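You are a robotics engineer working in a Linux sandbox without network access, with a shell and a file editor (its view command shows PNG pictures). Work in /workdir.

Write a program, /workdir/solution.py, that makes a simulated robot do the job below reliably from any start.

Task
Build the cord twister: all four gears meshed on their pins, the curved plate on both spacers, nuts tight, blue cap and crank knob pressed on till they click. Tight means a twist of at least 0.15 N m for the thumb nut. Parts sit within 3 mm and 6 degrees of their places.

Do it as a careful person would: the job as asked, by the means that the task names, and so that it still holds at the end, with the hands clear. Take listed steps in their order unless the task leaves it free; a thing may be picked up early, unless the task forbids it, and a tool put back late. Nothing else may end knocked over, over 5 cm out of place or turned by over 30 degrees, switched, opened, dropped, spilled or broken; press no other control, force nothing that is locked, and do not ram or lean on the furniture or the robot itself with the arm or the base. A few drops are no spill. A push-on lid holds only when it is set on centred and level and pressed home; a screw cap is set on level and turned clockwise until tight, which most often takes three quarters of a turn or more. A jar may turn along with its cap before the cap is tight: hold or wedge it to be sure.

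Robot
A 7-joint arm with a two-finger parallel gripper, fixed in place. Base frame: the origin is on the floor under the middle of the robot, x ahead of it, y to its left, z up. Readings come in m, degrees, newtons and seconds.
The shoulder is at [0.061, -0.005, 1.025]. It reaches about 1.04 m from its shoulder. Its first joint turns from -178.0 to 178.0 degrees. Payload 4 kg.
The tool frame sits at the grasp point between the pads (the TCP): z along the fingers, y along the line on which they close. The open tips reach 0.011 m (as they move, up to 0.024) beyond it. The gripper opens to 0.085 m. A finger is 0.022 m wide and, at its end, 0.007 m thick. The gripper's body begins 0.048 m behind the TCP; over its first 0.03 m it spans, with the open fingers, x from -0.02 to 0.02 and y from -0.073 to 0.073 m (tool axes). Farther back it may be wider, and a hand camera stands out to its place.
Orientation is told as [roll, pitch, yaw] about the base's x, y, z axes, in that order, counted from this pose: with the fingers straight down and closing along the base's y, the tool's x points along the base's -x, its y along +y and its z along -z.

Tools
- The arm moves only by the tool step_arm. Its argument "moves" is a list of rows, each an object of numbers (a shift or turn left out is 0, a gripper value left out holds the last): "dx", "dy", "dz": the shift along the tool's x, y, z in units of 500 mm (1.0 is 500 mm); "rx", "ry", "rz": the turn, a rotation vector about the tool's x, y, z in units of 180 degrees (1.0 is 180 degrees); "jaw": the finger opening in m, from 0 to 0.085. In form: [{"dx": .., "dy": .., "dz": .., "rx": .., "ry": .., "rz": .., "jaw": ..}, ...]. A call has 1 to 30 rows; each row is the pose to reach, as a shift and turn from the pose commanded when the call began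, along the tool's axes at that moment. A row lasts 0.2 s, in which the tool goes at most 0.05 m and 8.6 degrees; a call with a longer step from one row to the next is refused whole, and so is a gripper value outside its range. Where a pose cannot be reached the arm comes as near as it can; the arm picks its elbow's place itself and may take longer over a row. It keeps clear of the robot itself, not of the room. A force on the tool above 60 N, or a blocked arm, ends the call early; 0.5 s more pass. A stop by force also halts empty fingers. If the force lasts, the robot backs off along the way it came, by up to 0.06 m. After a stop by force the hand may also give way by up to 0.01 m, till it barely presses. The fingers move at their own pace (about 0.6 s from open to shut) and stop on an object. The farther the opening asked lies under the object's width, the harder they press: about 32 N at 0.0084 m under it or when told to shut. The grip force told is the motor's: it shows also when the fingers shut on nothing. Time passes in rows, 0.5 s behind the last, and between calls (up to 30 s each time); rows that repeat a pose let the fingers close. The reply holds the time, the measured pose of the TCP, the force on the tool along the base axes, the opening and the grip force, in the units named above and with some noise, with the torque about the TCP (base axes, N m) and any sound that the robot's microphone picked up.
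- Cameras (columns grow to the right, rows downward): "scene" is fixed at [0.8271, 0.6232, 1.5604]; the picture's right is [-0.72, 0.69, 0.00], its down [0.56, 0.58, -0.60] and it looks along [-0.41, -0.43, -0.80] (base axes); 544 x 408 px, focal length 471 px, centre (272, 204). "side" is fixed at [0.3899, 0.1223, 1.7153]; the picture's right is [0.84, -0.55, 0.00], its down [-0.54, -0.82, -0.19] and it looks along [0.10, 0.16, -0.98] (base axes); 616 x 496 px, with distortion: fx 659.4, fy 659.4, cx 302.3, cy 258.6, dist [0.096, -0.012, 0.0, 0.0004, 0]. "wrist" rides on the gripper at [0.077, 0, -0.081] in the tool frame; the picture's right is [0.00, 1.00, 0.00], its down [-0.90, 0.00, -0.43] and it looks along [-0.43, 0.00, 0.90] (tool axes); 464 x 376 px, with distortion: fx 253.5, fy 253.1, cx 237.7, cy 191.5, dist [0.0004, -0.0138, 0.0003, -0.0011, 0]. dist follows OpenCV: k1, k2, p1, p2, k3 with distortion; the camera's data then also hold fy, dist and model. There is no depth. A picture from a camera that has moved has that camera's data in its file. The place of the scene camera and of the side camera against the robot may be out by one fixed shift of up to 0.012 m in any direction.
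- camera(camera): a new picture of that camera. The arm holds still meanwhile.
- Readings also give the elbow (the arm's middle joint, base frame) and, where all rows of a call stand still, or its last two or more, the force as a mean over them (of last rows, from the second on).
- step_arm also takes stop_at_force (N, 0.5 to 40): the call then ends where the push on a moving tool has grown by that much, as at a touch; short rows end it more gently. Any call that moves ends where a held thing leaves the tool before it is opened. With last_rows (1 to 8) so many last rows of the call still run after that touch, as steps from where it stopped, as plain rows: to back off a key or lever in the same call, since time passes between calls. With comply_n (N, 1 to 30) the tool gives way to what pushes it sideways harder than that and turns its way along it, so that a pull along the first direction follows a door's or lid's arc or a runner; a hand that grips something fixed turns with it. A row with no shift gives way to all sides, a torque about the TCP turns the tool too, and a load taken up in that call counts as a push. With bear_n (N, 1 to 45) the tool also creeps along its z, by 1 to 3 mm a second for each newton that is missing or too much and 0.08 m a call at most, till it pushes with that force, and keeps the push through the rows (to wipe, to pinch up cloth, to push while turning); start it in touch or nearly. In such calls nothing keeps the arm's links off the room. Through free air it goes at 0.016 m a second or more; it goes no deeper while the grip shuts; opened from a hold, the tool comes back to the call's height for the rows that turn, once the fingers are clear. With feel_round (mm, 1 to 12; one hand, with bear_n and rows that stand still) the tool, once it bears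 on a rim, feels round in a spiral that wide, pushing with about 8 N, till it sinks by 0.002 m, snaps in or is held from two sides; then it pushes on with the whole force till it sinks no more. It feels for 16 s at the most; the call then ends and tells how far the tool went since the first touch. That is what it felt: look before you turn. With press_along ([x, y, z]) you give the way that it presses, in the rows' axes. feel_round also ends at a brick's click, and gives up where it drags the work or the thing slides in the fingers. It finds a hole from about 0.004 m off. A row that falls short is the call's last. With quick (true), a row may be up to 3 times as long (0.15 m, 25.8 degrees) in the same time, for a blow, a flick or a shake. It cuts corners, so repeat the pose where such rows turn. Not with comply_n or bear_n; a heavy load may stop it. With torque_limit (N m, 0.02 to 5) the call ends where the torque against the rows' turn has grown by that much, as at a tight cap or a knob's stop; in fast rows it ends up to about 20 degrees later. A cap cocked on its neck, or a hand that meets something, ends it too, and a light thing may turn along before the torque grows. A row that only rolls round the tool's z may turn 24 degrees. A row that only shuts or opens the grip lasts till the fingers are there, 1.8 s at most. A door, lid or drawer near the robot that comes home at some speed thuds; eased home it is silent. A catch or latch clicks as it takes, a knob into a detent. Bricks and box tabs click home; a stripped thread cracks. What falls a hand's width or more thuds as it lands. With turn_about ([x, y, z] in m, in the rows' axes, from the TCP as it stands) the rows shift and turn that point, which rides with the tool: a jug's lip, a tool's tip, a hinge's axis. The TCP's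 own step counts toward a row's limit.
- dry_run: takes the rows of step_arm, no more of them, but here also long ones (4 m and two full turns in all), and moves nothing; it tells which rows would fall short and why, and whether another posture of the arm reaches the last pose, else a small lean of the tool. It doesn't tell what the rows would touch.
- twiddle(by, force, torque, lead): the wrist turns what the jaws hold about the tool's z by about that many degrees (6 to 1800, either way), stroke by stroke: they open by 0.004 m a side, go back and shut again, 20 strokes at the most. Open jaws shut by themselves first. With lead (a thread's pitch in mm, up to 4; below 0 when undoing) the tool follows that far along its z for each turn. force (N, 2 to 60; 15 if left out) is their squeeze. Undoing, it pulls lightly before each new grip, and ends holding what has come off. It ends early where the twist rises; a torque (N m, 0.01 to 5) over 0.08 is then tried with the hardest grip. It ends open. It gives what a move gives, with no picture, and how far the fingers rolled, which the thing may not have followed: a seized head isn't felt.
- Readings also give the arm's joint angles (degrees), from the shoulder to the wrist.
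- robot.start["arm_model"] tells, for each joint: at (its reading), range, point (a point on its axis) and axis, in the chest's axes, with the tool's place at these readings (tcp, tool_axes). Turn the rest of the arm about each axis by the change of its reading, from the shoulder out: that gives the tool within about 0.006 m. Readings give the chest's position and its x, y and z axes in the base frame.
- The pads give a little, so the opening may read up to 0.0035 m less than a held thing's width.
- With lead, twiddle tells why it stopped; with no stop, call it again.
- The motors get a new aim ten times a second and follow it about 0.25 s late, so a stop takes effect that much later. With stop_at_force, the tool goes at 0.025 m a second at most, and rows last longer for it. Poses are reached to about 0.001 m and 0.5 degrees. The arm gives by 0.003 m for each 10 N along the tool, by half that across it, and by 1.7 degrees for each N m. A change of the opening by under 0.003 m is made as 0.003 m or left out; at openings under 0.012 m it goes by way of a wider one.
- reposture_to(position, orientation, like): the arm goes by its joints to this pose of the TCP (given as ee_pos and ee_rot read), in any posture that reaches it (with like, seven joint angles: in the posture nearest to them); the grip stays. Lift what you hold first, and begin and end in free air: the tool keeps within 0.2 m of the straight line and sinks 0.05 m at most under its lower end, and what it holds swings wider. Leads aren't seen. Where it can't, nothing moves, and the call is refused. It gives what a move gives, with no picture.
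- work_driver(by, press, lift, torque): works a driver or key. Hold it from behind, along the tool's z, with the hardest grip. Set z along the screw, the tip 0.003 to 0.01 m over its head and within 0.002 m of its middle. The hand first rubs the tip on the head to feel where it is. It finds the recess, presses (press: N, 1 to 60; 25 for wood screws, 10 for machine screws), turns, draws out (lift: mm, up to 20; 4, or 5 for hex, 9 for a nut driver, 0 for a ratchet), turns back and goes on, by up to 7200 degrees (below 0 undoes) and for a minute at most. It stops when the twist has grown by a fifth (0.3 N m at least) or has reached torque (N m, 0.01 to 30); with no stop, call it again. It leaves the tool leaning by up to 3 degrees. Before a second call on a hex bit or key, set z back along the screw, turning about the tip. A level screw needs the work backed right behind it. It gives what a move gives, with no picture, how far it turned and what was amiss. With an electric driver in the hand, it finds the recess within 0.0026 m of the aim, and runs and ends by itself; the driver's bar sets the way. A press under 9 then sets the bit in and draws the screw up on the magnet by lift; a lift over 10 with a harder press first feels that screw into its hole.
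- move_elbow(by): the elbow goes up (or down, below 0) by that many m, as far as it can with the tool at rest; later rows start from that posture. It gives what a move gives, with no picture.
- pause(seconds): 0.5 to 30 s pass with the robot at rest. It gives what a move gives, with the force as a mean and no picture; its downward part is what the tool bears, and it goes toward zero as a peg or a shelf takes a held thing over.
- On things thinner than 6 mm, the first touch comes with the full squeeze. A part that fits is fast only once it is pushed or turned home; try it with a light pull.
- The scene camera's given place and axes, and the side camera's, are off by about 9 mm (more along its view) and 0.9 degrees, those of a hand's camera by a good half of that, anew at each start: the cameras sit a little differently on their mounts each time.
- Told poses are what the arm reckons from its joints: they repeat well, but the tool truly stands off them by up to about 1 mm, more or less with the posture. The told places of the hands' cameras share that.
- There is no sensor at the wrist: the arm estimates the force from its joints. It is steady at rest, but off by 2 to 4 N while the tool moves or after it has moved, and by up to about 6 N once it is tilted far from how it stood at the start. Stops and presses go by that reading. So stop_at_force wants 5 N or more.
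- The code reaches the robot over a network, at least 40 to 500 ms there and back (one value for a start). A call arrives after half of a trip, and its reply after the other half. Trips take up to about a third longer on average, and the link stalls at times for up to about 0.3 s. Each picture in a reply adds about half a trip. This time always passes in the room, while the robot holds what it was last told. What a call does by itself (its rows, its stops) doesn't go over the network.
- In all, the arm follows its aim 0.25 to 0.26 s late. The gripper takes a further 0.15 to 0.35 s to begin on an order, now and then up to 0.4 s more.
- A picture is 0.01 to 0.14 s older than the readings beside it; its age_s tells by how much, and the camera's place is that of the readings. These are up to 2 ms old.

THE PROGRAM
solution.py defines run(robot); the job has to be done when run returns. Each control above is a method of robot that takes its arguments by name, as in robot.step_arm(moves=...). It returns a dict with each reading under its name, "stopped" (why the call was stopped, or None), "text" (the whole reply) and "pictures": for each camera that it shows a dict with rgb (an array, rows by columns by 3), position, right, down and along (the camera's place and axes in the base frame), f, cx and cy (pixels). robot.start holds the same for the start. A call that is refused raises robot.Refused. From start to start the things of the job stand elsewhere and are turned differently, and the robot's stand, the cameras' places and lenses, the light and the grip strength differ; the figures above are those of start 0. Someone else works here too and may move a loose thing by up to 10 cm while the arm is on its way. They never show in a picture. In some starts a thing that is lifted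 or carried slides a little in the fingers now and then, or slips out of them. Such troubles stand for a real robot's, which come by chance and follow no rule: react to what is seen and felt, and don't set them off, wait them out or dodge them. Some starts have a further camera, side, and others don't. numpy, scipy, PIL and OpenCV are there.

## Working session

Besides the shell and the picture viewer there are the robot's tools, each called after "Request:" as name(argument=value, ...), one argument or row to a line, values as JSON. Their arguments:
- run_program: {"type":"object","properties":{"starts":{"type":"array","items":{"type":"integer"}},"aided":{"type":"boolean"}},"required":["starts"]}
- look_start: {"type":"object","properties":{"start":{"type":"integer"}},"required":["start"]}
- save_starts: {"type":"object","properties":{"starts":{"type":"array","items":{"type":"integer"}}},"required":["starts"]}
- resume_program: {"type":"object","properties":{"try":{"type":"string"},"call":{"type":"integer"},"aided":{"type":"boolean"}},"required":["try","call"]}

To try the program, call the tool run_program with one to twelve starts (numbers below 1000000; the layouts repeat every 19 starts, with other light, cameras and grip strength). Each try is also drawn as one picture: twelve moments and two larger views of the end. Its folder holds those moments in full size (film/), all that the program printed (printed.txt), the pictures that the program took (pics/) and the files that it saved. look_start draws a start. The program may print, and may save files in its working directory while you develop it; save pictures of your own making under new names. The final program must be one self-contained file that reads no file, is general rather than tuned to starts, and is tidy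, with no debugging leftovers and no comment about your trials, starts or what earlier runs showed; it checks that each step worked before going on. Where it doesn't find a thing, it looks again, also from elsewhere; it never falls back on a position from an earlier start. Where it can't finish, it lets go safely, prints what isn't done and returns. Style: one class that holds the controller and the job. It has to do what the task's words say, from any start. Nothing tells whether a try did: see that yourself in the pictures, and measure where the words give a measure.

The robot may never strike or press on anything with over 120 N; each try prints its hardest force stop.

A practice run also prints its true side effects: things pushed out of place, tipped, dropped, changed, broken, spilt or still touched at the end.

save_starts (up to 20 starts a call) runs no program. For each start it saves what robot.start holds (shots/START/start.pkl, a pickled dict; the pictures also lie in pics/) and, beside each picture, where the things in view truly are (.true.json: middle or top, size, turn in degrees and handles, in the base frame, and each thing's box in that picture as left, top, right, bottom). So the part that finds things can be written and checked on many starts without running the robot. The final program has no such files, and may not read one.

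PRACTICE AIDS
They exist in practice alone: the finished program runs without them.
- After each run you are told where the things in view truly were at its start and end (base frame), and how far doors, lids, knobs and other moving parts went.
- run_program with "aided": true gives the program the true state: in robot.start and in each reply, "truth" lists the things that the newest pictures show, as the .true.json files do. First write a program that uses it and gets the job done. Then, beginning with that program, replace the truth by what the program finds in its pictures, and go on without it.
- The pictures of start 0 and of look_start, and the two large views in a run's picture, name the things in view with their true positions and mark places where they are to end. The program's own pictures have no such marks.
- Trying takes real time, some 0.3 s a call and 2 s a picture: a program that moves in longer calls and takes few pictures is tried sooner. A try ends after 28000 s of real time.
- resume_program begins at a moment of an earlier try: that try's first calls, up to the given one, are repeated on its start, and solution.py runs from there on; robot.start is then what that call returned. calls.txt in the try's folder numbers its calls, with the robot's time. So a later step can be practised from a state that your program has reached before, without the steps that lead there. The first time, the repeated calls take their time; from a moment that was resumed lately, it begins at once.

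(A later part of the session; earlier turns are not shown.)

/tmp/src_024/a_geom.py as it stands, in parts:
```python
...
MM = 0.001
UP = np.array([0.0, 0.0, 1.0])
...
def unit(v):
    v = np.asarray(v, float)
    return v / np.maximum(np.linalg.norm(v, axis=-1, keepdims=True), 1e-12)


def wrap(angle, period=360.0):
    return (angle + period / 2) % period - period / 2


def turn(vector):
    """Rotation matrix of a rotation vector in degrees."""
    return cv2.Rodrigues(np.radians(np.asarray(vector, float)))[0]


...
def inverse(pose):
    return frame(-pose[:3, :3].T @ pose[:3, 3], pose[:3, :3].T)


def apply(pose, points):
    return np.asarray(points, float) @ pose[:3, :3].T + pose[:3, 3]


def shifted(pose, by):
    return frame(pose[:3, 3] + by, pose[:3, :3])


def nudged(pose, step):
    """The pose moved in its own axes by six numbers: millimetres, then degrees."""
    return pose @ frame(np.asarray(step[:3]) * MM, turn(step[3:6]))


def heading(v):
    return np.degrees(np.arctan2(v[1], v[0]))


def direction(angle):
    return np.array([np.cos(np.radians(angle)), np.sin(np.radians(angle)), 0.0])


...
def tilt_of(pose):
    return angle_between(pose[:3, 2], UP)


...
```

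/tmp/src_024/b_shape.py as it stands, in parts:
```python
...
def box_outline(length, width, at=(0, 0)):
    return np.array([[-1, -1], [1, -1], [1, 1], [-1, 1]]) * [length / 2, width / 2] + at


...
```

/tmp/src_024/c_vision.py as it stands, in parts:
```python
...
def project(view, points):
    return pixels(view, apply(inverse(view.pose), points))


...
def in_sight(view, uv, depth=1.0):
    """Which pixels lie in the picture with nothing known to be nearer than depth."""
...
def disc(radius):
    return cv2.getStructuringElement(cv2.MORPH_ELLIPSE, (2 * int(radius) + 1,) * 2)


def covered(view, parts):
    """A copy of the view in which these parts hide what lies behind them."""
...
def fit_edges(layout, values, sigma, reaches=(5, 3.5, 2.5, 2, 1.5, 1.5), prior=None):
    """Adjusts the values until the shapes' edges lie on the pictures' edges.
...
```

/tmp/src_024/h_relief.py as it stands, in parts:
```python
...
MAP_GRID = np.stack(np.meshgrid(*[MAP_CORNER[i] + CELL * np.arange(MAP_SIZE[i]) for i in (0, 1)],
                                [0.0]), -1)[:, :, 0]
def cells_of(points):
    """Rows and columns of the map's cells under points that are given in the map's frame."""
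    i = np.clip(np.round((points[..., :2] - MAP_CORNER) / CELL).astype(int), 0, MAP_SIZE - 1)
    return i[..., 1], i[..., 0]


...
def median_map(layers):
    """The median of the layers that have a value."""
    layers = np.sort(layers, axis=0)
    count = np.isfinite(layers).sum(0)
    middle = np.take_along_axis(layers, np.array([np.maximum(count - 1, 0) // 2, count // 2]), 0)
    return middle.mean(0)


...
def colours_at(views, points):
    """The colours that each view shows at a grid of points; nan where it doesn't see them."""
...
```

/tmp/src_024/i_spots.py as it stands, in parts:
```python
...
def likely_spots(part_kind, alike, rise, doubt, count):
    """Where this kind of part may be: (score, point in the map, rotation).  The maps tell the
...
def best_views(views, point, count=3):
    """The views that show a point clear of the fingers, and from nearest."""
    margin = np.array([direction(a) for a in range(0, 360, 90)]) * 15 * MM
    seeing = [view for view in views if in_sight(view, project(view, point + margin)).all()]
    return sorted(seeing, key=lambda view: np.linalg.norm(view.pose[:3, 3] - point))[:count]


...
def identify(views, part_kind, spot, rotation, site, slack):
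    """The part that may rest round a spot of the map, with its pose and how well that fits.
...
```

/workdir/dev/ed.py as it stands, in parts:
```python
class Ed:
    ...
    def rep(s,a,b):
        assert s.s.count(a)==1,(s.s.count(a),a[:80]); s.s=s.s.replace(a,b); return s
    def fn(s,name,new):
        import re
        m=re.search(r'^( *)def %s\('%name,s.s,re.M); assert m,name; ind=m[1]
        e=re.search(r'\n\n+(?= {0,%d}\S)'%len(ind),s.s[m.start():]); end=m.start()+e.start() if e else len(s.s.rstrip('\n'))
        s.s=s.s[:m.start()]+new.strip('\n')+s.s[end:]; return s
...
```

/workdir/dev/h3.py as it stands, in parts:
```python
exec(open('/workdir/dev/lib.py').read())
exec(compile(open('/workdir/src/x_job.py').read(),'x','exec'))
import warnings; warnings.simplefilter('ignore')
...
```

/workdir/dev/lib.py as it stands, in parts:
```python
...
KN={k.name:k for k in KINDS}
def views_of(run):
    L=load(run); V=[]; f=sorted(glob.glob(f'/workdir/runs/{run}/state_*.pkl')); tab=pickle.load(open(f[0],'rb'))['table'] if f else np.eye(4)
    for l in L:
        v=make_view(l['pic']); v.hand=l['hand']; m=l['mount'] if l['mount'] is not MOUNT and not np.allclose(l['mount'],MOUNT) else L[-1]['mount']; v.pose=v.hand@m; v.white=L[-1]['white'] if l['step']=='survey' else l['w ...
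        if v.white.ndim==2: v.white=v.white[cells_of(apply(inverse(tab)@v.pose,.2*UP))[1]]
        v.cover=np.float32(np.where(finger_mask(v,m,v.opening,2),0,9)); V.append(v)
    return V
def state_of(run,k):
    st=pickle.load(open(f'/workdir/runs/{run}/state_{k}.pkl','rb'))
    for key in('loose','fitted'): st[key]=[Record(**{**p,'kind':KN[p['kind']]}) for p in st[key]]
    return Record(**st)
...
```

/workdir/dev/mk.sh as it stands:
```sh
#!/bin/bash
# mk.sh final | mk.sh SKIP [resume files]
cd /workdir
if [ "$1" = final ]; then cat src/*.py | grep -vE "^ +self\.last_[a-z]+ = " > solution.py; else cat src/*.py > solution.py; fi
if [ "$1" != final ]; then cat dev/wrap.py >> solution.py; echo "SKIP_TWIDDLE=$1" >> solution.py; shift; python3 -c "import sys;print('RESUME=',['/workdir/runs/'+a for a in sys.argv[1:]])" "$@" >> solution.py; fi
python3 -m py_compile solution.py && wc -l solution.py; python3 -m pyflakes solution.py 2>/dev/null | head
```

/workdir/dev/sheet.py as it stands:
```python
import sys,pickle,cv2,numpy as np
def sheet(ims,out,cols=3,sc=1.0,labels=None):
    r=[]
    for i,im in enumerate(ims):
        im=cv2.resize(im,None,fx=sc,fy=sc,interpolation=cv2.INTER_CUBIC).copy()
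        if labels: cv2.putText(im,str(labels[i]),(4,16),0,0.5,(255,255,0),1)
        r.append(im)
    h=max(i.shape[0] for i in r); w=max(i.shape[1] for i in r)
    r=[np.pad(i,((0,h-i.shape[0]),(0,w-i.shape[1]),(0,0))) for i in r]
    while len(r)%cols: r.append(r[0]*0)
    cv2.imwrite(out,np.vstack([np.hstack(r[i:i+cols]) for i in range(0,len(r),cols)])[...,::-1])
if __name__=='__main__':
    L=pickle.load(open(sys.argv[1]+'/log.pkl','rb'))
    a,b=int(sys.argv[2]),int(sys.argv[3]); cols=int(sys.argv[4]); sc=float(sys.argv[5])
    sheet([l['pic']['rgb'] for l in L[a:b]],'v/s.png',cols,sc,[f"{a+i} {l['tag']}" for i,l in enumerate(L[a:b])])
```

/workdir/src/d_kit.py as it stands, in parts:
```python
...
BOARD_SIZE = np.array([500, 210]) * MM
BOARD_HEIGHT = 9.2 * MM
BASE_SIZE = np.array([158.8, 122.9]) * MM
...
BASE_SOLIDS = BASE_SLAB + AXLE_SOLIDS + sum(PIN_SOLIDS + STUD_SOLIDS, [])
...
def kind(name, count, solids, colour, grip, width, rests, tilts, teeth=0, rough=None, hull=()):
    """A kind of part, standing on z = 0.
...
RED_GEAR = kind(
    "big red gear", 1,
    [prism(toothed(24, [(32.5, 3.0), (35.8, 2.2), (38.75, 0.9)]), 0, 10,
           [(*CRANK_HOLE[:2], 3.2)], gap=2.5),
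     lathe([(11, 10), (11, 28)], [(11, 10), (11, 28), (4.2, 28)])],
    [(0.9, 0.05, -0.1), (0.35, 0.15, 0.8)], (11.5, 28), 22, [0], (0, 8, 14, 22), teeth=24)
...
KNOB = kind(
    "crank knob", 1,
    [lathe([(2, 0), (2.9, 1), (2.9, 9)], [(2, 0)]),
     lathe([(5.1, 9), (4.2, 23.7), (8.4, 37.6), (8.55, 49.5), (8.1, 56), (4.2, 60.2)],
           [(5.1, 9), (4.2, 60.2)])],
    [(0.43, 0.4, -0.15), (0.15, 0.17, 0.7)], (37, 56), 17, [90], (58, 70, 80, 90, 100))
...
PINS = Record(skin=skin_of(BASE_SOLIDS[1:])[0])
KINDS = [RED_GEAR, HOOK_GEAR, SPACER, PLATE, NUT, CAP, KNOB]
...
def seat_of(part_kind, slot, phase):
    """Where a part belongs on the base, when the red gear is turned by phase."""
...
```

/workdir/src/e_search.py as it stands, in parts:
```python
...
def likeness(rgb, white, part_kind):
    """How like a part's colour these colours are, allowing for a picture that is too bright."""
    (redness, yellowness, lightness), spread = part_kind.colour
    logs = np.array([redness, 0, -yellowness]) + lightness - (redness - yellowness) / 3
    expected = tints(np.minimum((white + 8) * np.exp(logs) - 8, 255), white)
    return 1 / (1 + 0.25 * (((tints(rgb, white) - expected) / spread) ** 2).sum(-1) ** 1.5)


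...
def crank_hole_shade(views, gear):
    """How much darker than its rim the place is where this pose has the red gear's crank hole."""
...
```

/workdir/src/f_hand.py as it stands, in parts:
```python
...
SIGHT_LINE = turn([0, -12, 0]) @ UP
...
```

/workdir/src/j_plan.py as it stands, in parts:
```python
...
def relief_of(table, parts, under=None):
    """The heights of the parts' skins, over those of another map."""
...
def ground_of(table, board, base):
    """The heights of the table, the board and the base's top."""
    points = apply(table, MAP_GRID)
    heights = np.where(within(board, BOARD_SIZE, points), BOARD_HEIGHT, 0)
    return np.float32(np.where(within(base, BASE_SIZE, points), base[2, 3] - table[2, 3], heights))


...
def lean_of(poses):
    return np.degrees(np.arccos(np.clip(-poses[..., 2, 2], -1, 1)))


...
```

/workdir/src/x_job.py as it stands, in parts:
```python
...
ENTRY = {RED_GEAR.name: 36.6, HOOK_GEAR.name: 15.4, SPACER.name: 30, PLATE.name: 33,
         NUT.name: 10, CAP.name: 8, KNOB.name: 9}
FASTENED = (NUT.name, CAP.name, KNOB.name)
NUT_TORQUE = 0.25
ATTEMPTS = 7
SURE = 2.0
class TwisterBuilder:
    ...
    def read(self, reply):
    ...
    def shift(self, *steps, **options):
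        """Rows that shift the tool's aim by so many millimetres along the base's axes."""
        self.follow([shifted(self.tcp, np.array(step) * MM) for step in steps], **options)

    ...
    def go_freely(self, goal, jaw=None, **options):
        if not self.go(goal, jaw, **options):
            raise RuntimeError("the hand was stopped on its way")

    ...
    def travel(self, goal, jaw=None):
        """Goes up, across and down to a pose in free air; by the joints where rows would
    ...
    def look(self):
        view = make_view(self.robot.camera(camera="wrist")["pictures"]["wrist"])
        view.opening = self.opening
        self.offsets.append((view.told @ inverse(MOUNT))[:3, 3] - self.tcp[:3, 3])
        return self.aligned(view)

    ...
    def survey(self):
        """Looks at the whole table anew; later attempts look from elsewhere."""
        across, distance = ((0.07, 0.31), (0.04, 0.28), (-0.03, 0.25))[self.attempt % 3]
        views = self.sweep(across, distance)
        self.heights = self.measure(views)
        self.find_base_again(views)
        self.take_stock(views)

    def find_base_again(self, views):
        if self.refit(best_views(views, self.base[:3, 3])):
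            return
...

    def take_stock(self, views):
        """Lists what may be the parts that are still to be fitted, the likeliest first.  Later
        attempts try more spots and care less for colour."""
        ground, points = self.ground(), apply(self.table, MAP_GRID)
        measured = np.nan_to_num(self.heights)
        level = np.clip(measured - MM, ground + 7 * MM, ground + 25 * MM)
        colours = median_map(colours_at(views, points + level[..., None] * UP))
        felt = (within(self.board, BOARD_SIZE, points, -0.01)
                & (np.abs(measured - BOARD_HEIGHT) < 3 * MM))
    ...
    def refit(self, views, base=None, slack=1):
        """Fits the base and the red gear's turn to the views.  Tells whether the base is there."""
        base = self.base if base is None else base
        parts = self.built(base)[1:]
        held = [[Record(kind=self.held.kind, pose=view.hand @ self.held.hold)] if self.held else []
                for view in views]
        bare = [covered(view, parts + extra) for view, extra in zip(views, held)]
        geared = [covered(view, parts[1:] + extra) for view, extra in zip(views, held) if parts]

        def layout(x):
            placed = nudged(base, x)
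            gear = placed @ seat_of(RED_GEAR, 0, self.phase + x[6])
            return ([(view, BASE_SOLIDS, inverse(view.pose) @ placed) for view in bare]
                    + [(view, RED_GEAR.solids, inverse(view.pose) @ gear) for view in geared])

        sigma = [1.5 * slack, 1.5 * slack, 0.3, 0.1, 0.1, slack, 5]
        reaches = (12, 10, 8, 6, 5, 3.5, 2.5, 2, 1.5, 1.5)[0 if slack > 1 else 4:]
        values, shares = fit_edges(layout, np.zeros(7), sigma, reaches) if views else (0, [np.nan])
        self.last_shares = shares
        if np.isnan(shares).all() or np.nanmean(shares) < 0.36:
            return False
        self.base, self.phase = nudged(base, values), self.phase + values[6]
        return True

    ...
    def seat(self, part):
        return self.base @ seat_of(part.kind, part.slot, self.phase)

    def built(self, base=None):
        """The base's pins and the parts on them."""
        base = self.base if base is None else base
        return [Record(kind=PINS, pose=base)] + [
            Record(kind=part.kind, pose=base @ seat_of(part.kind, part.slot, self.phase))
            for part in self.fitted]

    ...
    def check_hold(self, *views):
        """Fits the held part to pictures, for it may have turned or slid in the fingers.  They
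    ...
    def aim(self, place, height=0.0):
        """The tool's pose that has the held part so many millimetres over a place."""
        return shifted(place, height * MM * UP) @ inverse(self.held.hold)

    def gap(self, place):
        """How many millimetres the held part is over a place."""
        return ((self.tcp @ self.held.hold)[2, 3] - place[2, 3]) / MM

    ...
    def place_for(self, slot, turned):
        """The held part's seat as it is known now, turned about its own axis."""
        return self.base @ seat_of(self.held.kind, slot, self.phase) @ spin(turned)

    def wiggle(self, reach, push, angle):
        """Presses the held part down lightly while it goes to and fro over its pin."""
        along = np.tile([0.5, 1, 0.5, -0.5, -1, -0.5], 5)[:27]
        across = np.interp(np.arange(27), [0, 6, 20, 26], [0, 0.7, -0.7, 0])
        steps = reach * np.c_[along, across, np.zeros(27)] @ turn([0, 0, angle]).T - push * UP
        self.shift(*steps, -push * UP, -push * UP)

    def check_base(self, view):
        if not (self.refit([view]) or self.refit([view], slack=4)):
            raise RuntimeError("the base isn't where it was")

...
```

View /workdir/v/a.png

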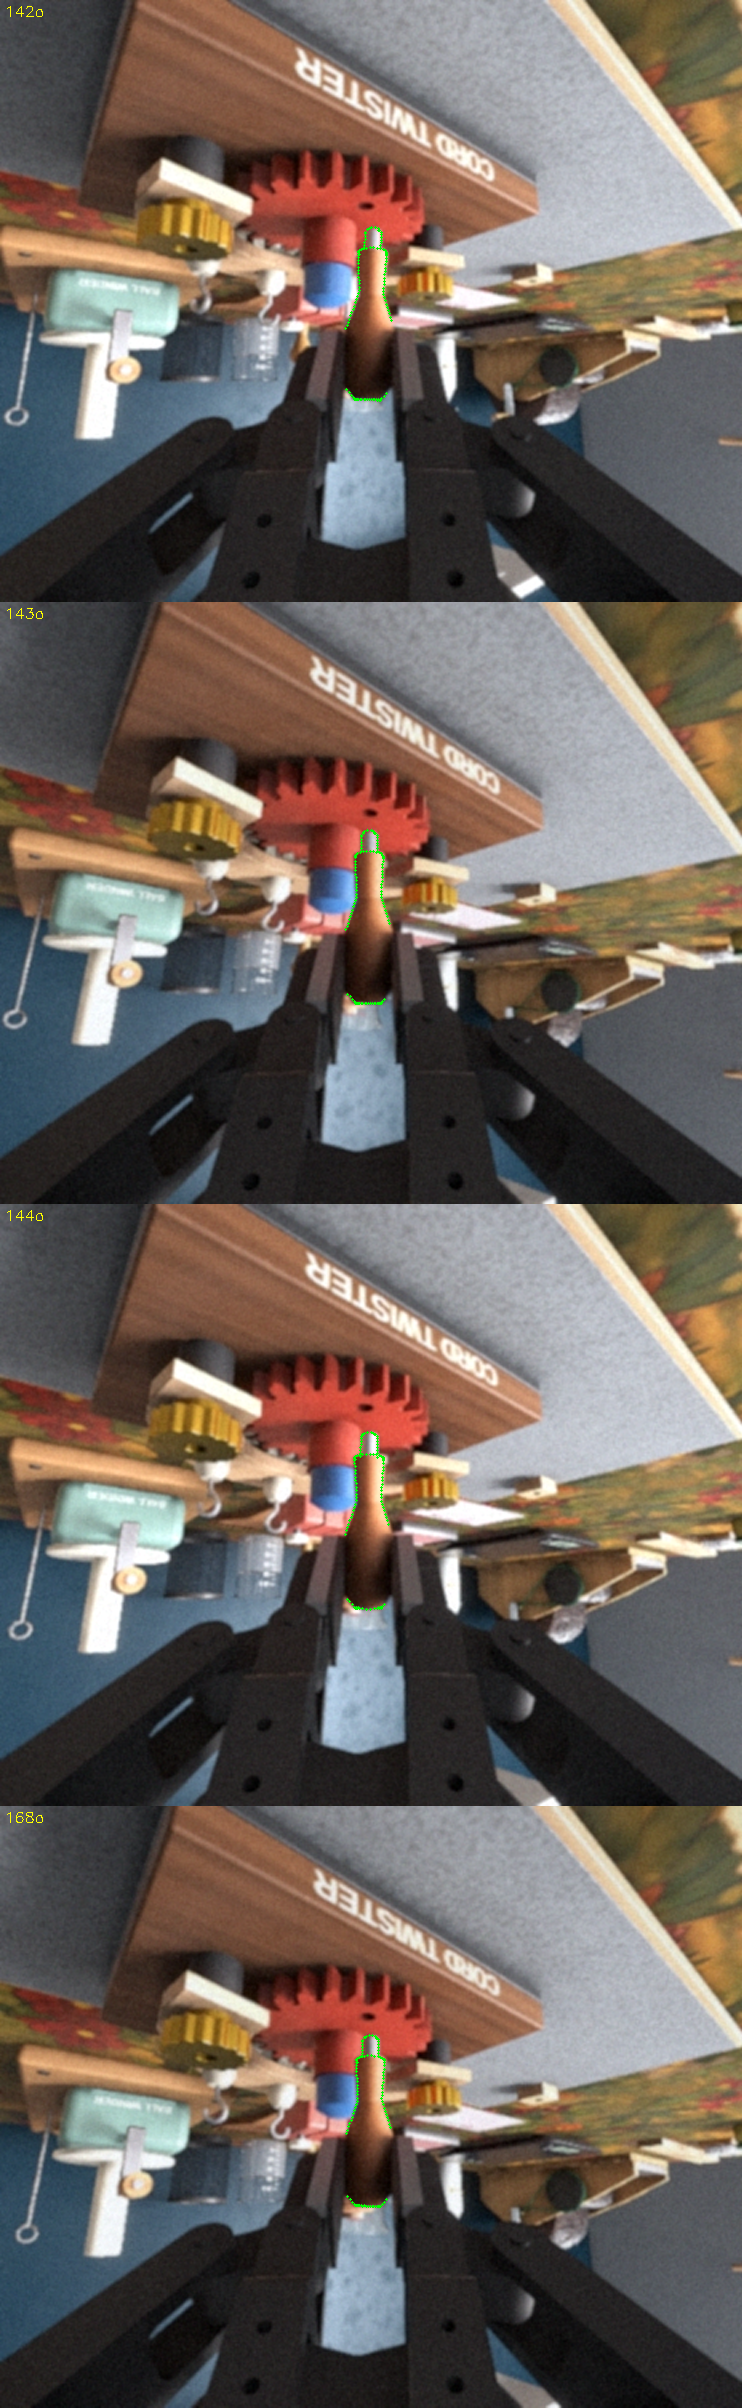

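```bash
cd /workdir; export OMP_NUM_THREADS=1; grep -n "def " dev/lib.py | cut -c1-120; python3 - <<'EOF'
exec(open('/workdir/dev/lib.py').read())
V=views_of('025_start318')
l=V[142].l
for t in l['truth']:
    if t['name'] in('crank knob','big red gear'): print(t)
EOF
```

```text
6:def overlay(view,items,sc=4,pad=12,box=None):
20:def shapefit(build,g0,gs,layout,v0,vs,reaches=(4,3,2,2,1.5,1.5,1.5,1.2,1.2,1.2)):
41:def load(r): return [l for l in pickle.load(open(f'/workdir/runs/{r}/log.pkl','rb'))]
42:def rough_free():
46:def calibrated(r):
53:def kind_of(name):
56:def felt_white(v,F):
63:def survey(n,mount=MOUNT):
74:def mapped(n):
78:def views_of(run):
85:def state_of(run,k):
89:def crop(v,point,r=45,sc=4,items=()):
{'name': 'big red gear', 'centre': [0.582, 0.32, 0.796], 'size': [0.077, 0.077, 0.028], 'yaw': -135.0, 'tilt': 0, 'foot_top_z': [0.782, 0.81]}
{'name': 'crank knob', 'centre': [0.563, 0.303, 0.831], 'size': [0.017, 0.017, 0.06], 'yaw': 70.0, 'tilt': 2, 'foot_top_z': [0.801, 0.861]}
```

```bash
cd /workdir; export OMP_NUM_THREADS=1; sed -n 78,88p dev/lib.py; cat > dev/c1.py <<'EOF'
exec(open('/workdir/dev/lib.py').read())
np.set_printoptions(precision=1,suppress=True,linewidth=200)
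def prep(V,i):
    v=V[i]; l=v.l
    parts=[Record(kind=KN[n],pose=l['base']@seat_of(KN[n],s,l['phase'])) for n,s in l['fitted']]
    if l['held']: parts.append(Record(kind=KN[l['held'][0]],pose=v.hand@l['held'][1]))
    return covered(v,parts)
def sees(v,base):
    c=apply(base,np.c_[box_outline(*BASE_SIZE),np.zeros(4)]); return in_sight(v,project(v,c),0.01).sum()>=2
for run in sys.argv[1:]:
    V=views_of(run); M=V[-1].l['mount']; B=V[-1].l['base']
    T=[t for t in V[30].l['truth'] if t['name']=='twister base']
    I=[i for i,v in enumerate(V) if v.l['base'] is not None and len(v.l['fitted'])>=9 and v.l['tag'] in('close_views','start_on','sweep','tighten') and np.linalg.norm(v.pose[:3,3]-B[:3,3])<.33 and sees(v,B)][:30]
    W=[prep(V,i) for i in I]
    lay=lambda x:[(v,BASE_SOLIDS,inverse(v.hand@nudged(M,x[:6]))@nudged(B,x[6:])) for v in W]
    x,sh=fit_edges(lay,np.zeros(12),[5,5,5,.7,.7,.7,5,5,5,.3,.3,2],(6,5,4,3,2,1.5,1.5))
    _,sh0=fit_edges(lay,np.zeros(12),[1e-3]*6+[5,5,5,.3,.3,2],(6,5,4,3,2,1.5,1.5))
    print(run[-3:],len(W),'mount',x[:6],'base',nudged(B,x[6:])[:3,3]*1e3,'true',T and T[0]['centre'],'share %.2f vs %.2f'%(np.nanmean(sh),np.nanmean(sh0)),flush=True)
EOF
(python3 dev/c1.py 025_start318 025_start301 025_start304 025_start312 025_start313 025_start314 > /tmp/c1a.txt 2>&1 &); python3 dev/c1.py 025_start315 025_start316 025_start317 025_start320 025_start323 025_start339; sleep 15; cat /tmp/c1a.txt
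```

```text
def views_of(run):
    L=load(run); V=[]; f=sorted(glob.glob(f'/workdir/runs/{run}/state_*.pkl')); tab=pickle.load(open(f[0],'rb'))['table'] if f else np.eye(4)
    for l in L:
        v=make_view(l['pic']); v.hand=l['hand']; m=l['mount'] if l['mount'] is not MOUNT and not np.allclose(l['mount'],MOUNT) else L[-1]['mount']; v.pose=v.hand@m; v.white=L[-1]['white'] if l['step']=='survey' else l['white']; v.opening=l['w']; v.l=l
        if v.white.ndim==2: v.white=v.white[cells_of(apply(inverse(tab)@v.pose,.2*UP))[1]]
        v.cover=np.float32(np.where(finger_mask(v,m,v.opening,2),0,9)); V.append(v)
    return V
def state_of(run,k):
    st=pickle.load(open(f'/workdir/runs/{run}/state_{k}.pkl','rb'))
    for key in('loose','fitted'): st[key]=[Record(**{**p,'kind':KN[p['kind']]}) for p in st[key]]
    return Record(**st)
315 30 mount [-1.4  0.3 -1.4  0.   0.3 -0.1] base [601.7 339.7 781. ] true [0.603, 0.34, 0.788] share 0.68 vs 0.66
316 17 mount [-0.8  0.1 -0.6 -0.1  0.1  0. ] base [529.3 310.4 781.2] true [0.529, 0.311, 0.788] share 0.72 vs 0.70
317 17 mount [-0.4 -0.1 -0.4 -0.  -0.   0.1] base [545.  359.  781.6] true [0.544, 0.359, 0.788] share 0.72 vs 0.69
320 21 mount [-0.7  0.  -0.3 -0.1  0.1  0. ] base [488.6 418.2 781.6] true [0.489, 0.419, 0.788] share 0.73 vs 0.72
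323 20 mount [ 0.1 -0.9  0.3 -0.2 -0.1  0. ] base [525.6 383.2 780.9] true [0.525, 0.383, 0.788] share 0.72 vs 0.72
339 27 mount [-0.6 -1.1 -0.7 -0.3 -0.   0.2] base [489.3 418.7 782.3] true [0.489, 0.419, 0.788] share 0.72 vs 0.66
318 30 mount [-0.6 -2.8  1.1 -0.6  0.2  0.3] base [588.6 327.6 779.3] true [0.592, 0.328, 0.788] share 0.62 vs 0.59
301 30 mount [ 0.5 -0.2 -0.7 -0.1 -0.1  0. ] base [491.2 417.9 782.8] true [0.489, 0.419, 0.788] share 0.64 vs 0.65
304 21 mount [-1.   0.7 -0.4  0.1  0.3  0.2] base [524.8 383.1 781.5] true [0.525, 0.383, 0.788] share 0.74 vs 0.73
312 19 mount [-0.1 -0.1  0.5 -0.   0.1 -0. ] base [489.8 418.3 781. ] true [0.489, 0.419, 0.788] share 0.73 vs 0.71
313 20 mount [-0.8  0.  -0.6 -0.1  0.2 -0.1] base [489.2 348.8 781. ] true [0.489, 0.348, 0.788] share 0.77 vs 0.73
314 19 mount [-1.2 -0.8  0.  -0.1  0.2  0.1] base [564.  344.5 781.1] true [0.563, 0.346, 0.788] share 0.73 vs 0.73
```

```bash
cd /workdir; export OMP_NUM_THREADS=1; cat > dev/c2.py <<'EOF'
exec(open('/workdir/dev/lib.py').read())
np.set_printoptions(precision=1,suppress=True,linewidth=200)
def refit(v,base,phase,fitted,knob,sigma):
    parts=[Record(kind=KN[n],pose=base@seat_of(KN[n],s,phase)) for n,s in fitted]; ex=[Record(kind=KNOB,pose=knob)]
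    a,b=covered(v,parts+ex),covered(v,parts[1:]+ex)
    def layout(x):
        P=nudged(base,x); return [(a,BASE_SOLIDS,inverse(v.pose)@P),(b,RED_GEAR.solids,inverse(v.pose)@P@seat_of(RED_GEAR,0,phase+x[6]))]
    x,sh=fit_edges(layout,np.zeros(7),sigma,(5,3.5,2.5,2,1.5,1.5))
    return nudged(base,x)@seat_of(KNOB,0,phase+x[6]),x,sh
for run in sys.argv[1:]:
    V=views_of(run); n=0
    for i,v in enumerate(V):
        l=v.l
        if l['tag']!='start_on' or 'found' not in l or l['found'][0]!=KNOB.name or not l['truth']: continue
        T={t['name']:t for t in l['truth']}
        if KNOB.name not in T or RED_GEAR.name not in T: continue
        hole=np.array(T[RED_GEAR.name]['centre'])+.0245*direction(T[RED_GEAR.name]['yaw']); hole[2]-=.013
        K=l['found'][1]; rel=np.array(T[KNOB.name]['centre'])-hole
        los=unit((K[:3,3]-v.pose[:3,3])*[1,1,0]); A=np.array([los,np.cross(UP,los),UP]); out=[]
        for sg in ([1.5,1.5,.3,.1,.1,1,5],[1.5,1.5,1.5,.4,.4,1,5]):
            S,x,sh=refit(v,l['base'],l['phase'],l['fitted'],K,sg)
            out.append('%s %.2f'%(A@(rel-(apply(K,[0,0,.0301])-S[:3,3]))*1e3,sh[0]))
        elev=np.degrees(np.arcsin(unit(v.pose[:3,3]-K[:3,3])[2])); n+=1
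        print(run[-3:],i,'el %d'%elev,*out,'tilt %+.0f/%d'%(np.degrees(K[:3,2]@los),T[KNOB.name]['tilt']),flush=True)
        if n>=7: break
EOF
R=$(ls runs | grep -E "^(023|025)_"); (python3 dev/c2.py $(echo "$R" | head -12) > /tmp/c2a.txt 2>&1 &); python3 dev/c2.py $(echo "$R" | tail -12); sleep 5; cat /tmp/c2a.txt
```

```text
301 165 el 20 [ 1.4 -0.6 -1.1] 0.79 [ 0.6 -0.5 -0.8] 0.83 tilt -1/1
304 127 el 20 [ 2.3 -0.7 -1.2] 0.79 [ 2.3 -0.7 -1.3] 0.83 tilt +1/1
304 128 el 20 [ 1.5 -0.7 -0.9] 0.80 [ 0.8 -0.7 -0.5] 0.81 tilt -0/1
312 131 el 20 [-0.1 -0.5  0.5] 0.48 [ 0.  -0.5  0.4] 0.68 tilt -2/0
313 122 el 31 [ 0.6  0.1 -0. ] 0.79 [0.5 0.1 0.1] 0.83 tilt -0/0
314 147 el 17 [ 1.5 -0.4 -0.3] 0.75 [ 1.3 -0.4 -0.2] 0.79 tilt -1/1
315 145 el 20 [-0.5 -0.4  0.3] 0.84 [-0.4 -0.3  0.2] 0.85 tilt -0/1
316 122 el 10 [ 2.3  0.2 -0.4] 0.55 [ 1.7  0.3 -0.2] 0.78 tilt -0/1
317 156 el 11 [0.7 0.1 0.3] 0.68 [0.6 0.2 0.3] 0.77 tilt -0/0
318 142 el 22 [-0.2 -0.1  0.2] 0.68 [ 0.3 -0.2 -0. ] 0.81 tilt -2/2
318 143 el 24 [-0.5  0.3  0.4] 0.69 [-0.5  0.3  0.4] 0.80 tilt +1/3
318 144 el 24 [-0.1 -0.1 -0. ] 0.77 [ 0.  -0.1 -0.1] 0.84 tilt +4/7
318 167 el 22 [-0.3  0.3 -0. ] 0.74 [-0.3  0.3 -0. ] 0.85 tilt -2/2
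318 168 el 24 [-0.7  0.1  0.6] 0.79 [-0.7  0.1  0.5] 0.86 tilt +1/3
318 169 el 23 [1.8 1.8 0. ] 0.86 [ 2.1  1.9 -0.1] 0.89 tilt -0/6
318 192 el 22 [ 2.3  2.5 -0.4] 0.77 [ 2.5  2.6 -0.4] 0.78 tilt -3/1
320 127 el 18 [ 2.  -0.6 -0.4] 0.72 [ 1.5 -0.5 -0.2] 0.84 tilt +0/1
320 128 el 18 [ 2.2 -0.1 -1. ] 0.74 [ 1.5 -0.1 -0.8] 0.84 tilt +1/1
323 127 el 12 [ 0.2 -0.5 -0.7] 0.46 [-0.1 -0.5 -0.7] 0.69 tilt +2/0
339 146 el 17 [ 2.2  0.3 -0.7] 0.81 [ 0.7  0.4 -0.2] 0.86 tilt -0/0
339 147 el 18 [ 3.   0.1 -0.7] 0.78 [ 2.2  0.1 -0.4] 0.80 tilt -0/1
339 148 el 18 [ 1.6 -0.8 -1.2] 0.85 [ 0.7 -0.8 -0.8] 0.90 tilt +0/1
228 127 el 11 [ 1.1 -1.   0.3] 0.69 [ 1.5 -1.   0.3] 0.76 tilt +0/0
229 171 el 28 [ 2.4 -0.1 -1.1] 0.88 [ 1.7 -0.  -0.7] 0.89 tilt +3/6
230 156 el 9 [ 2.9  0.5 -0.8] 0.53 [ 2.1  0.5 -0.5] 0.75 tilt +2/0
230 157 el 7 [ 1.5 -0.3 -0.7] 0.61 [ 0.9 -0.3 -0.6] 0.74 tilt -0/1
231 122 el 14 [ 1.  -0.6  0. ] 0.70 [ 1.  -0.6  0. ] 0.72 tilt -1/0
232 177 el 13 [ 0.7 -0.2 -0.7] 0.74 [ 0.3 -0.1 -0.6] 0.79 tilt +1/0
233 126 el 19 [ 0.7 -0.2  0. ] 0.72 [ 0.5 -0.2  0.1] 0.86 tilt +1/1
234 149 el 19 [ 0.9  0.  -0.9] 0.74 [ 0.4  0.  -0.6] 0.82 tilt -0/1
235 144 el 27 [ 1.2 -0.1 -0.2] 0.78 [ 1.1 -0.1 -0.1] 0.78 tilt +0/2
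236 135 el 15 [ 1.8 -0.1 -1.2] 0.94 [ 1.7 -0.1 -1.2] 0.95 tilt -0/1
238 127 el 18 [ 2.   0.2 -1.1] 0.84 [ 1.   0.3 -0.7] 0.89 tilt -1/0
241 132 el 21 [ 1.9 -0.4 -0.1] 0.40 [ 2.  -0.5 -0.3] 0.44 tilt -5/0
241 133 el 25 [-3.1  0.2 -0.1] 0.59 [-3.1  0.2 -0.2] 0.65 tilt -1/7
241 153 el 20 [ 2.3 -0.2 -0.8] 0.54 [ 2.4 -0.2 -0.8] 0.58 tilt -6/1
244 143 el 14 [-0.9  0.2  0.1] 0.73 [-1.1  0.2  0.1] 0.82 tilt +2/0
```

```bash
cd /workdir; export OMP_NUM_THREADS=1; cat > dev/c3.py <<'EOF'
exec(open('/workdir/dev/lib.py').read())
for run in sys.argv[1:]:
    V=views_of(run); out=[]
    for i,v in enumerate(V):
        l=v.l
        if not l['fitted'] or not l['truth'] or l['tag']!='start_on': continue
        T={t['name']:t for t in l['truth']}
        if RED_GEAR.name not in T: continue
        out.append((l['step'],i,T[RED_GEAR.name]['yaw'],wrap(heading(l['base'][:3,0])+l['phase']-T[RED_GEAR.name]['yaw'])))
    if len(sys.argv)==2: print(' '.join('%d:%d/%+.0f'%o[1:] for o in out if o[0].startswith('knob')))
    else: print(run[-3:],'turned %.0f'%np.ptp(wrap(np.array([o[2] for o in out])-out[0][2])),'err %.1f'%max(abs(o[3]) for o in out),end=' | ')
EOF
python3 dev/c3.py 025_start318; python3 dev/c3.py $(ls runs | grep -E "^(023|025)_")
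```

```text
141:-135/-0 142:-135/-0 143:-132/-3 144:-129/-3 166:-127/-0 167:-127/-0 168:-127/-0 169:-122/-4 191:-121/-7 192:-121/-6 193:-119/-8 194:-117/-10 216:-116/-15 217:-116/-15 218:-115/-16 219:-112/-18 241:-114/-15 242:-114/-14 243:-113/-15 244:-109/-19
228 turned 0 err 0.9 | 229 turned 1 err 0.9 | 230 turned 2 err 0.8 | 231 turned 0 err 0.4 | 232 turned 1 err 1.1 | 233 turned 0 err 0.8 | 234 turned 0 err 0.5 | 235 turned 1 err 0.4 | 236 turned 0 err 0.6 | 238 turned 2 err 0.7 | 241 turned 0 err 0.5 | 244 turned 1 err 1.3 | 301 turned 0 err 1.0 | 304 turned 2 err 2.4 | 312 turned 0 err 0.4 | 313 turned 0 err 0.5 | 314 turned 0 err 1.0 | 315 turned 0 err 1.2 | 316 turned 1 err 0.6 | 317 turned 0 err 0.6 | 318 turned 27 err 19.1 | 320 turned 1 err 1.5 | 323 turned 0 err 1.1 | 339 turned 1 err 0.8 | 
```

```bash
cd /workdir; export OMP_NUM_THREADS=1; cat > dev/c4.py <<'EOF'
exec(open('/workdir/dev/lib.py').read())
for run in sys.argv[1:]:
    V=views_of(run); out=[]; i=0
    while i<len(V):
        l=V[i].l
        if l['tag']=='sweep' and l['fitted']:
            W=V[i:i+13]; i+=13; n=V[min(i,len(V)-1)].l; base=n['base']
            T=[t for v in W for t in v.l['truth'] or [] if t['name']==RED_GEAR.name]
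            if not T or len(W)<13: continue
            ph=T[-1]['yaw']-heading(base[:3,0])
            parts=[Record(kind=KN[k],pose=base@seat_of(KN[k],s,ph)) for k,s in l['fitted'][1:]]
            U=[covered(v,parts) for v in best_views(W,base[:3,3])]
            S=np.array([crank_hole_shade(U,base@seat_of(RED_GEAR,0,ph+a)) for a in range(0,360,15)])
            out.append('%d:%.2f/%.2f'%(len(l['fitted']),S[0],S[1:].max()))
        else: i+=1
    if out: print(run[-3:],*out,end=' | ',flush=True)
EOF
python3 dev/c4.py $(ls runs | grep -E "^(017|023|025)_")
```

```text
220 7:1.27/0.02 10:1.33/-0.01 10:1.11/0.00 10:1.17/0.00 10:1.31/-0.01 | 222 5:1.23/0.11 7:1.21/0.03 | 224 10:1.87/-0.00 10:1.25/-0.00 | 226 5:1.47/0.06 | 229 4:1.46/0.00 10:1.48/-0.01 | 230 7:1.14/-0.00 9:1.15/-0.01 | 234 7:1.25/0.00 | 235 10:1.45/0.00 | 241 10:1.30/-0.01 | 244 2:1.16/0.06 | 301 2:1.36/0.00 10:1.22/-0.00 | 314 4:1.37/0.02 | 315 10:1.62/0.00 | 317 2:1.54/0.04 | 318 10:1.16/-0.01 10:1.26/-0.01 10:0.96/-0.01 10:1.03/-0.01 10:1.26/-0.01 | 339 3:1.14/0.07 | 
```

```bash
cd /workdir; export OMP_NUM_THREADS=1; python3 - <<'EOF'
exec(open('/workdir/dev/ed.py').read())
with Ed('src/x_job.py') as e:
    e.rep('ATTEMPTS = 7','ATTEMPTS = 9')
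    e.rep('''        self.find_base_again(views)
        self.take_stock(views)
''','''        self.find_base_again(views)
        if self.fitted:
            self.find_crank_hole(best_views(views, self.base[:3, 3]))
        self.take_stock(views)
''')
    e.rep('''    def take_stock(self, views):''','''    def find_crank_hole(self, views):
        """Tells the red gear's turn anew by its crank hole, for its teeth all look alike."""
        views = [covered(view, self.built()[2:]) for view in views]
        phases = self.phase + np.linspace(0, 360, RED_GEAR.teeth, endpoint=False)
        shades = [crank_hole_shade(views, self.base @ seat_of(RED_GEAR, 0, a)) for a in phases]
        if max(shades) > shades[0] + 0.4:
            self.phase = wrap(phases[np.argmax(shades)])

    def take_stock(self, views):''')
    e.rep('''        sigma = [1.5 * slack, 1.5 * slack, 0.3, 0.1, 0.1, slack, 5]
        reaches = (12, 10, 8, 6, 5, 3.5, 2.5, 2, 1.5, 1.5)[0 if slack > 1 else 4:]
        values, shares = fit_edges(layout, np.zeros(7), sigma, reaches) if views else (0, [np.nan])
''','''        sag = 4 if self.held and lean_of(self.tcp) > 40 else 1
        sigma = [1.5 * slack, 1.5 * slack, 0.3 * sag, 0.1 * sag, 0.1 * sag, slack, 5]
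        reaches = (12, 10, 8, 6, 5, 3.5, 2.5, 2, 1.5, 1.5)[0 if slack > 1 else 4:]
        values, shares = fit_edges(layout, np.zeros(7), sigma, reaches) if views else (0, [np.nan])
        for start in values + np.outer((-5, 5), np.eye(7)[6]) if geared else ():
            other = fit_edges(layout, start, sigma, reaches[-3:])
            if np.nansum(other[1]) > np.nansum(shares) + 0.06 * len(views):
                values, shares = other
''')
    e.fn('start_on','''    def dip(self, place):
        """Lowers the held part a little way at a place.  Tells whether it went on."""
        entry = ENTRY[self.held.kind.name]
        self.go_freely(self.aim(place, entry + 2), stride=10 * MM, settle=1)
        self.go_freely(self.aim(place, entry - 3.7), settle=1)
        return self.gap(place) < entry - 1.9

    def feel_for_pin(self, place, attempt):
        """The place, if the held part goes onto its pin there, if need be with a wiggle."""
        if not self.dip(place):
            self.wiggle(2.2 + attempt, 0, 60 * attempt)
        return place if self.gap(place) < ENTRY[self.held.kind.name] - 1.9 else None

    def feel_for_hole(self, place, attempt):
        """The place where the held knob's peg goes in, or None.  It is lifted from dip to dip,
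        for rubbing would turn the gear; the dips lie along the camera's line of sight."""
        across = unit(self.tcp[:3, 1] * [1, 1, 0])
        along = unit((self.tcp @ SIGHT)[:3] * [1, 1, 0])
        for x in (-0.5, -2, 1, -3.5, 2.5):
            spot = shifted(place, (x * along + (0, 1, -1)[attempt] * across) * MM)
            if self.dip(spot):
                return spot
            self.shift((0, 0, 6), (0, 0, 6))
        return None

    def start_on(self, slot, turned):
        """Brings the held part over its pin and a little way onto it.  Returns its seat."""
        part_kind = self.held.kind
        entry = ENTRY[part_kind.name]
        feel = self.feel_for_hole if part_kind is KNOB else self.feel_for_pin
        self.travel(self.aim(self.place_for(slot, turned), entry + 42))
        earlier = [self.look()]
        self.check_base(*earlier)
        self.go_freely(self.aim(self.place_for(slot, turned), entry + 9), stride=20 * MM)
        for attempt in range(3):
            view = self.look()
            slide, earlier = self.check_hold(*earlier, view), []
            if slide > 4 * MM and part_kind.name in FASTENED and self.attempt < 2:
                raise RuntimeError(f"the {part_kind.name} slid in the fingers")
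            self.check_base(view)
            place = self.place_for(slot, turned)
            found = feel(place, attempt)
            if found is not None:
                return found
            self.go_freely(self.aim(place, entry + 14), stride=10 * MM)
            self.go_freely(self.aim(place, entry + 9 + 3 * attempt))
        raise RuntimeError(f"the {part_kind.name} didn't find its place")
''')
    e.rep('along = unit((self.tcp @ SIGHT)[:3] * [1, 1, 0])','along = unit(self.tcp[:3, :3] @ SIGHT_LINE * [1, 1, 0])')
EOF
grep -h "PLAN" runs/02[35]_*/log.txt runs/017_*/log.txt | grep "w17" | grep " fit " | awk '{print $7}' | cut -d/ -f1 | sort -n | uniq -c | tr '\n' ';'; for r in 301 339; do awk '/STEP/{s=$0} /RECOVER/{print s; print p3; print p2; print p1; print} !/   \. /{p3=p2;p2=p1;p1=$0}' runs/025_start$r/log.txt | cut -c1-150; done
```

```text
      4 -60;     11 -59;      5 -53;     15 -52;      3 -45;      2 -44;      2 -36;      1 -9;     55 0;      2 1;      9 9;      6 10;      1 19;      1 20;      1 59;      1 60;c107 t197 ==== STEP white hook gear 1 real 370
c107 t197 SEEN p36 white hook gear 0.80 [-0.1 -0.5  0.8] err [2.3 0.2 1.6] tilt 1/0 yaw 0.2
c107 t197 ==== STEP white hook gear 1 real 370
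c116 t216 LOCATE p38 white hook gear 0.12 merit 1.24 err [-55.3  -2.5  -8.2] tilt 0/0 yaw 8.3
c116 t216 #### RECOVER 1
c491 t1270 ==== STEP crank knob 0 real 2390
c491 t1270 SEEN p135 blue hub cap 0.86 [-0.1  0.3 -0.1] err [1.5 0.3 0.5] tilt 2/0
c491 t1270 ==== STEP crank knob 0 real 2390
c500 t1286 LOCATE p137 crank knob 0.33 merit 0.65 err [116.7 112.1  -1.3] tilt 90/99
c500 t1286 #### RECOVER 1
c145 t218 ==== STEP white hook gear 2 real 415
c145 t218 SEEN p45 white hook gear 0.61 [-0.4 -0.1  0.1] err [ 1.1 -0.1  0.4] tilt 1/0 yaw 0.6
c145 t218 ==== STEP white hook gear 2 real 415
c154 t227 LOCATE p47 white hook gear 0.15 merit 0.67 err [-174.5  143.   -42.9] tilt 105/0 yaw -7.0
c154 t227 #### RECOVER 1
```

```bash
cd /workdir; export OMP_NUM_THREADS=1; python3 - <<'EOF'
exec(open('/workdir/dev/ed.py').read())
with Ed('src/x_job.py') as e:
    e.rep('''        across = unit(self.tcp[:3, 1] * [1, 1, 0])
        along = unit(self.tcp[:3, :3] @ SIGHT_LINE * [1, 1, 0])
        for x in (-0.5, -2, 1, -3.5, 2.5):
            spot = shifted(place, (x * along + (0, 1, -1)[attempt] * across) * MM)
''','''        axes = turn([0, 0, heading(self.tcp[:3, :3] @ SIGHT_LINE)])
        for along in (-0.5, -2, 1, -3.5, 2.5):
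            spot = shifted(place, axes @ [along, (0, 1, -1)[attempt], 0] * MM)
''')
EOF
dev/mk.sh 0; for r in 301 339; do grep STOCK runs/025_start$r/log.txt | cut -c1-330; done
cat > dev/c5.py <<'EOF'
exec(open('/workdir/dev/lib.py').read())
np.set_printoptions(precision=2,suppress=True,linewidth=200)
run,name=sys.argv[1:3]; K=[k for k in KINDS if name in k.name][0]; P=np.array(sys.argv[3:6],float)/1e3
V=views_of(run); st=state_of(run,0); W=[v for v in V if v.l['tag']=='sweep'][:13]
table=st.table; ground=ground_of(table,st.board,st.base); points=apply(table,MAP_GRID); measured=np.nan_to_num(st.heights)
level=np.clip(measured-MM,ground+7*MM,ground+25*MM); colours=median_map(colours_at(W,points+level[...,None]*UP))
built=relief_of(table,[Record(kind=PINS,pose=st.base)],ground); rise=measured-np.where(built>BOARD_HEIGHT+MM,cv2.dilate(built,disc(1)),built)
outside=(np.abs(apply(inverse(st.board),points)[...,:2])-BOARD_SIZE/2).max(-1); doubt=np.clip((outside-.09)*8,0,.4)
alike=likeness(colours,st.white,K); site=Record(table=table,heights=st.heights,ground=ground); q=apply(inverse(table),P); print('map',q)
for merit,spot,rot in likely_spots(K,alike,rise,doubt,K.count+6):
    d=np.linalg.norm((spot-q)[:2])*1e3; s=''
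    if d<25:
        seeing=best_views(W,apply(table,spot+.01*UP)); p=identify(seeing,K,spot,table[:3,:3]@rot,site,12*MM); s=(len(seeing),p.score,(apply(p.pose,K.middle)-P)*1e3,tilt_of(p.pose))
    print('%.2f d%.0f'%(merit,d),s)
r,c=cells_of(q); sl=np.s_[max(r-30,0):r+30,max(c-30,0):c+30]
im=np.hstack([np.nan_to_num(colours[sl]),*[np.repeat(np.clip(np.nan_to_num(m[sl])*255,0,255)[...,None],3,2) for m in(rise/.03,alike)]])[::-1]
im=cv2.resize(im.astype(np.uint8),None,fx=4,fy=4,interpolation=cv2.INTER_NEAREST)
b=best_views(W,P,1)[0]; u=project(b,P); pc=cv2.resize(cv2.getRectSubPix(b.rgb,(80,80),tuple(map(float,u))),(im.shape[0],)*2,interpolation=cv2.INTER_CUBIC)
cv2.imwrite('/tmp/c5_%s.png'%run[-3:],np.hstack([im,np.clip(pc,0,255).astype(np.uint8)])[...,::-1])
EOF
python3 dev/c5.py 025_start301 knob 482 576 762; grep -A0 "LOCATE.*hook" runs/025_start339/log.txt | cut -c1-120
```

```text
2338 solution.py
c38 t61 STOCK acer:73/95@426,570  cap:68/93@537,498  nut:76/85@591,197 late:65/89@630,310  nut:63/87@736,245 acer:59/87@578,458 gear:62/83@194,554 gear:68/76@446,288 gear:61/62@314,464 gear:62/26@335,613 acer:38/38@528,336 gear:35/37@730,400  nut:26/43@630,92 gear:37/30@668,372 acer:33/32@148,559 knob:28/28@621,715
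c143 t252 STOCK  nut:79/87@591,197 acer:73/92@426,570  cap:69/88@536,497 late:66/89@630,310  nut:63/87@736,245 acer:63/85@577,459 gear:67/66@368,457 gear:48/71@621,119 gear:64/22@327,606 gear:38/36@731,401 acer:37/35@532,322 acer:35/32@398,459 knob:28/36@573,664  nut:28/34@629,91  nut:29/29@520,231
c528 t1321 STOCK knob:30/66@486,547 knob:26/34@572,665 knob:38/16@456,373
c38 t46 STOCK acer:73/91@424,571  nut:83/81@589,197  cap:67/84@535,499 late:71/76@628,312  nut:77/66@734,246 acer:55/84@574,458 gear:63/73@192,554 gear:67/58@313,464 gear:52/65@619,119 knob:35/64@483,546 acer:28/44@456,288 gear:51/14@326,606
c182 t249 STOCK  nut:83/81@589,197  cap:66/89@535,500 acer:66/86@424,571 acer:60/85@573,458 late:69/75@628,312  nut:64/76@735,246 gear:54/60@445,290 knob:42/61@483,548 gear:50/36@727,405 gear:45/20@325,606 acer:30/32@469,568  nut:27/31@467,280  nut:24/32@453,591
map [-0.1   0.12  0.01]
0.28 d161 
0.28 d35 
0.25 d308 
0.23 d218 
0.22 d222 
0.22 d139 
0.19 d490 
c80 t125 LOCATE p29 white hook gear 0.63 merit 1.26 err [ 0.1 -0.2  1.5] tilt 0/0 yaw 0.1
--
c117 t180 LOCATE p38 white hook gear 0.76 merit 1.19 err [-0.1 -0.2 -0. ] tilt 0/0 yaw 0.4
--
c154 t227 LOCATE p47 white hook gear 0.15 merit 0.67 err [-174.5  143.   -42.9] tilt 105/0 yaw -7.0
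--
c197 t286 LOCATE p66 white hook gear 0.64 merit 1.15 err [-0.1 -0.1  0.6] tilt 19/20 yaw -0.6
```

```bash
cd /workdir; export OMP_NUM_THREADS=1; python3 dev/c5.py 025_start339 hook 440 285 777; python3 - <<'EOF'
import cv2,numpy as np
a,b=[cv2.imread('/tmp/c5_%s.png'%n) for n in('301','339')]
w=min(a.shape[1],b.shape[1]); cv2.imwrite('/workdir/v/a.png',np.vstack([a[:,:w],b[:,:w]]))
EOF
```

```text
map [ 0.06 -0.12  0.03]
0.68 d221 
0.58 d147 
0.53 d241 
0.53 d234 
0.52 d323 
0.46 d171 
0.45 d316 
0.43 d237 
0.42 d212 
```

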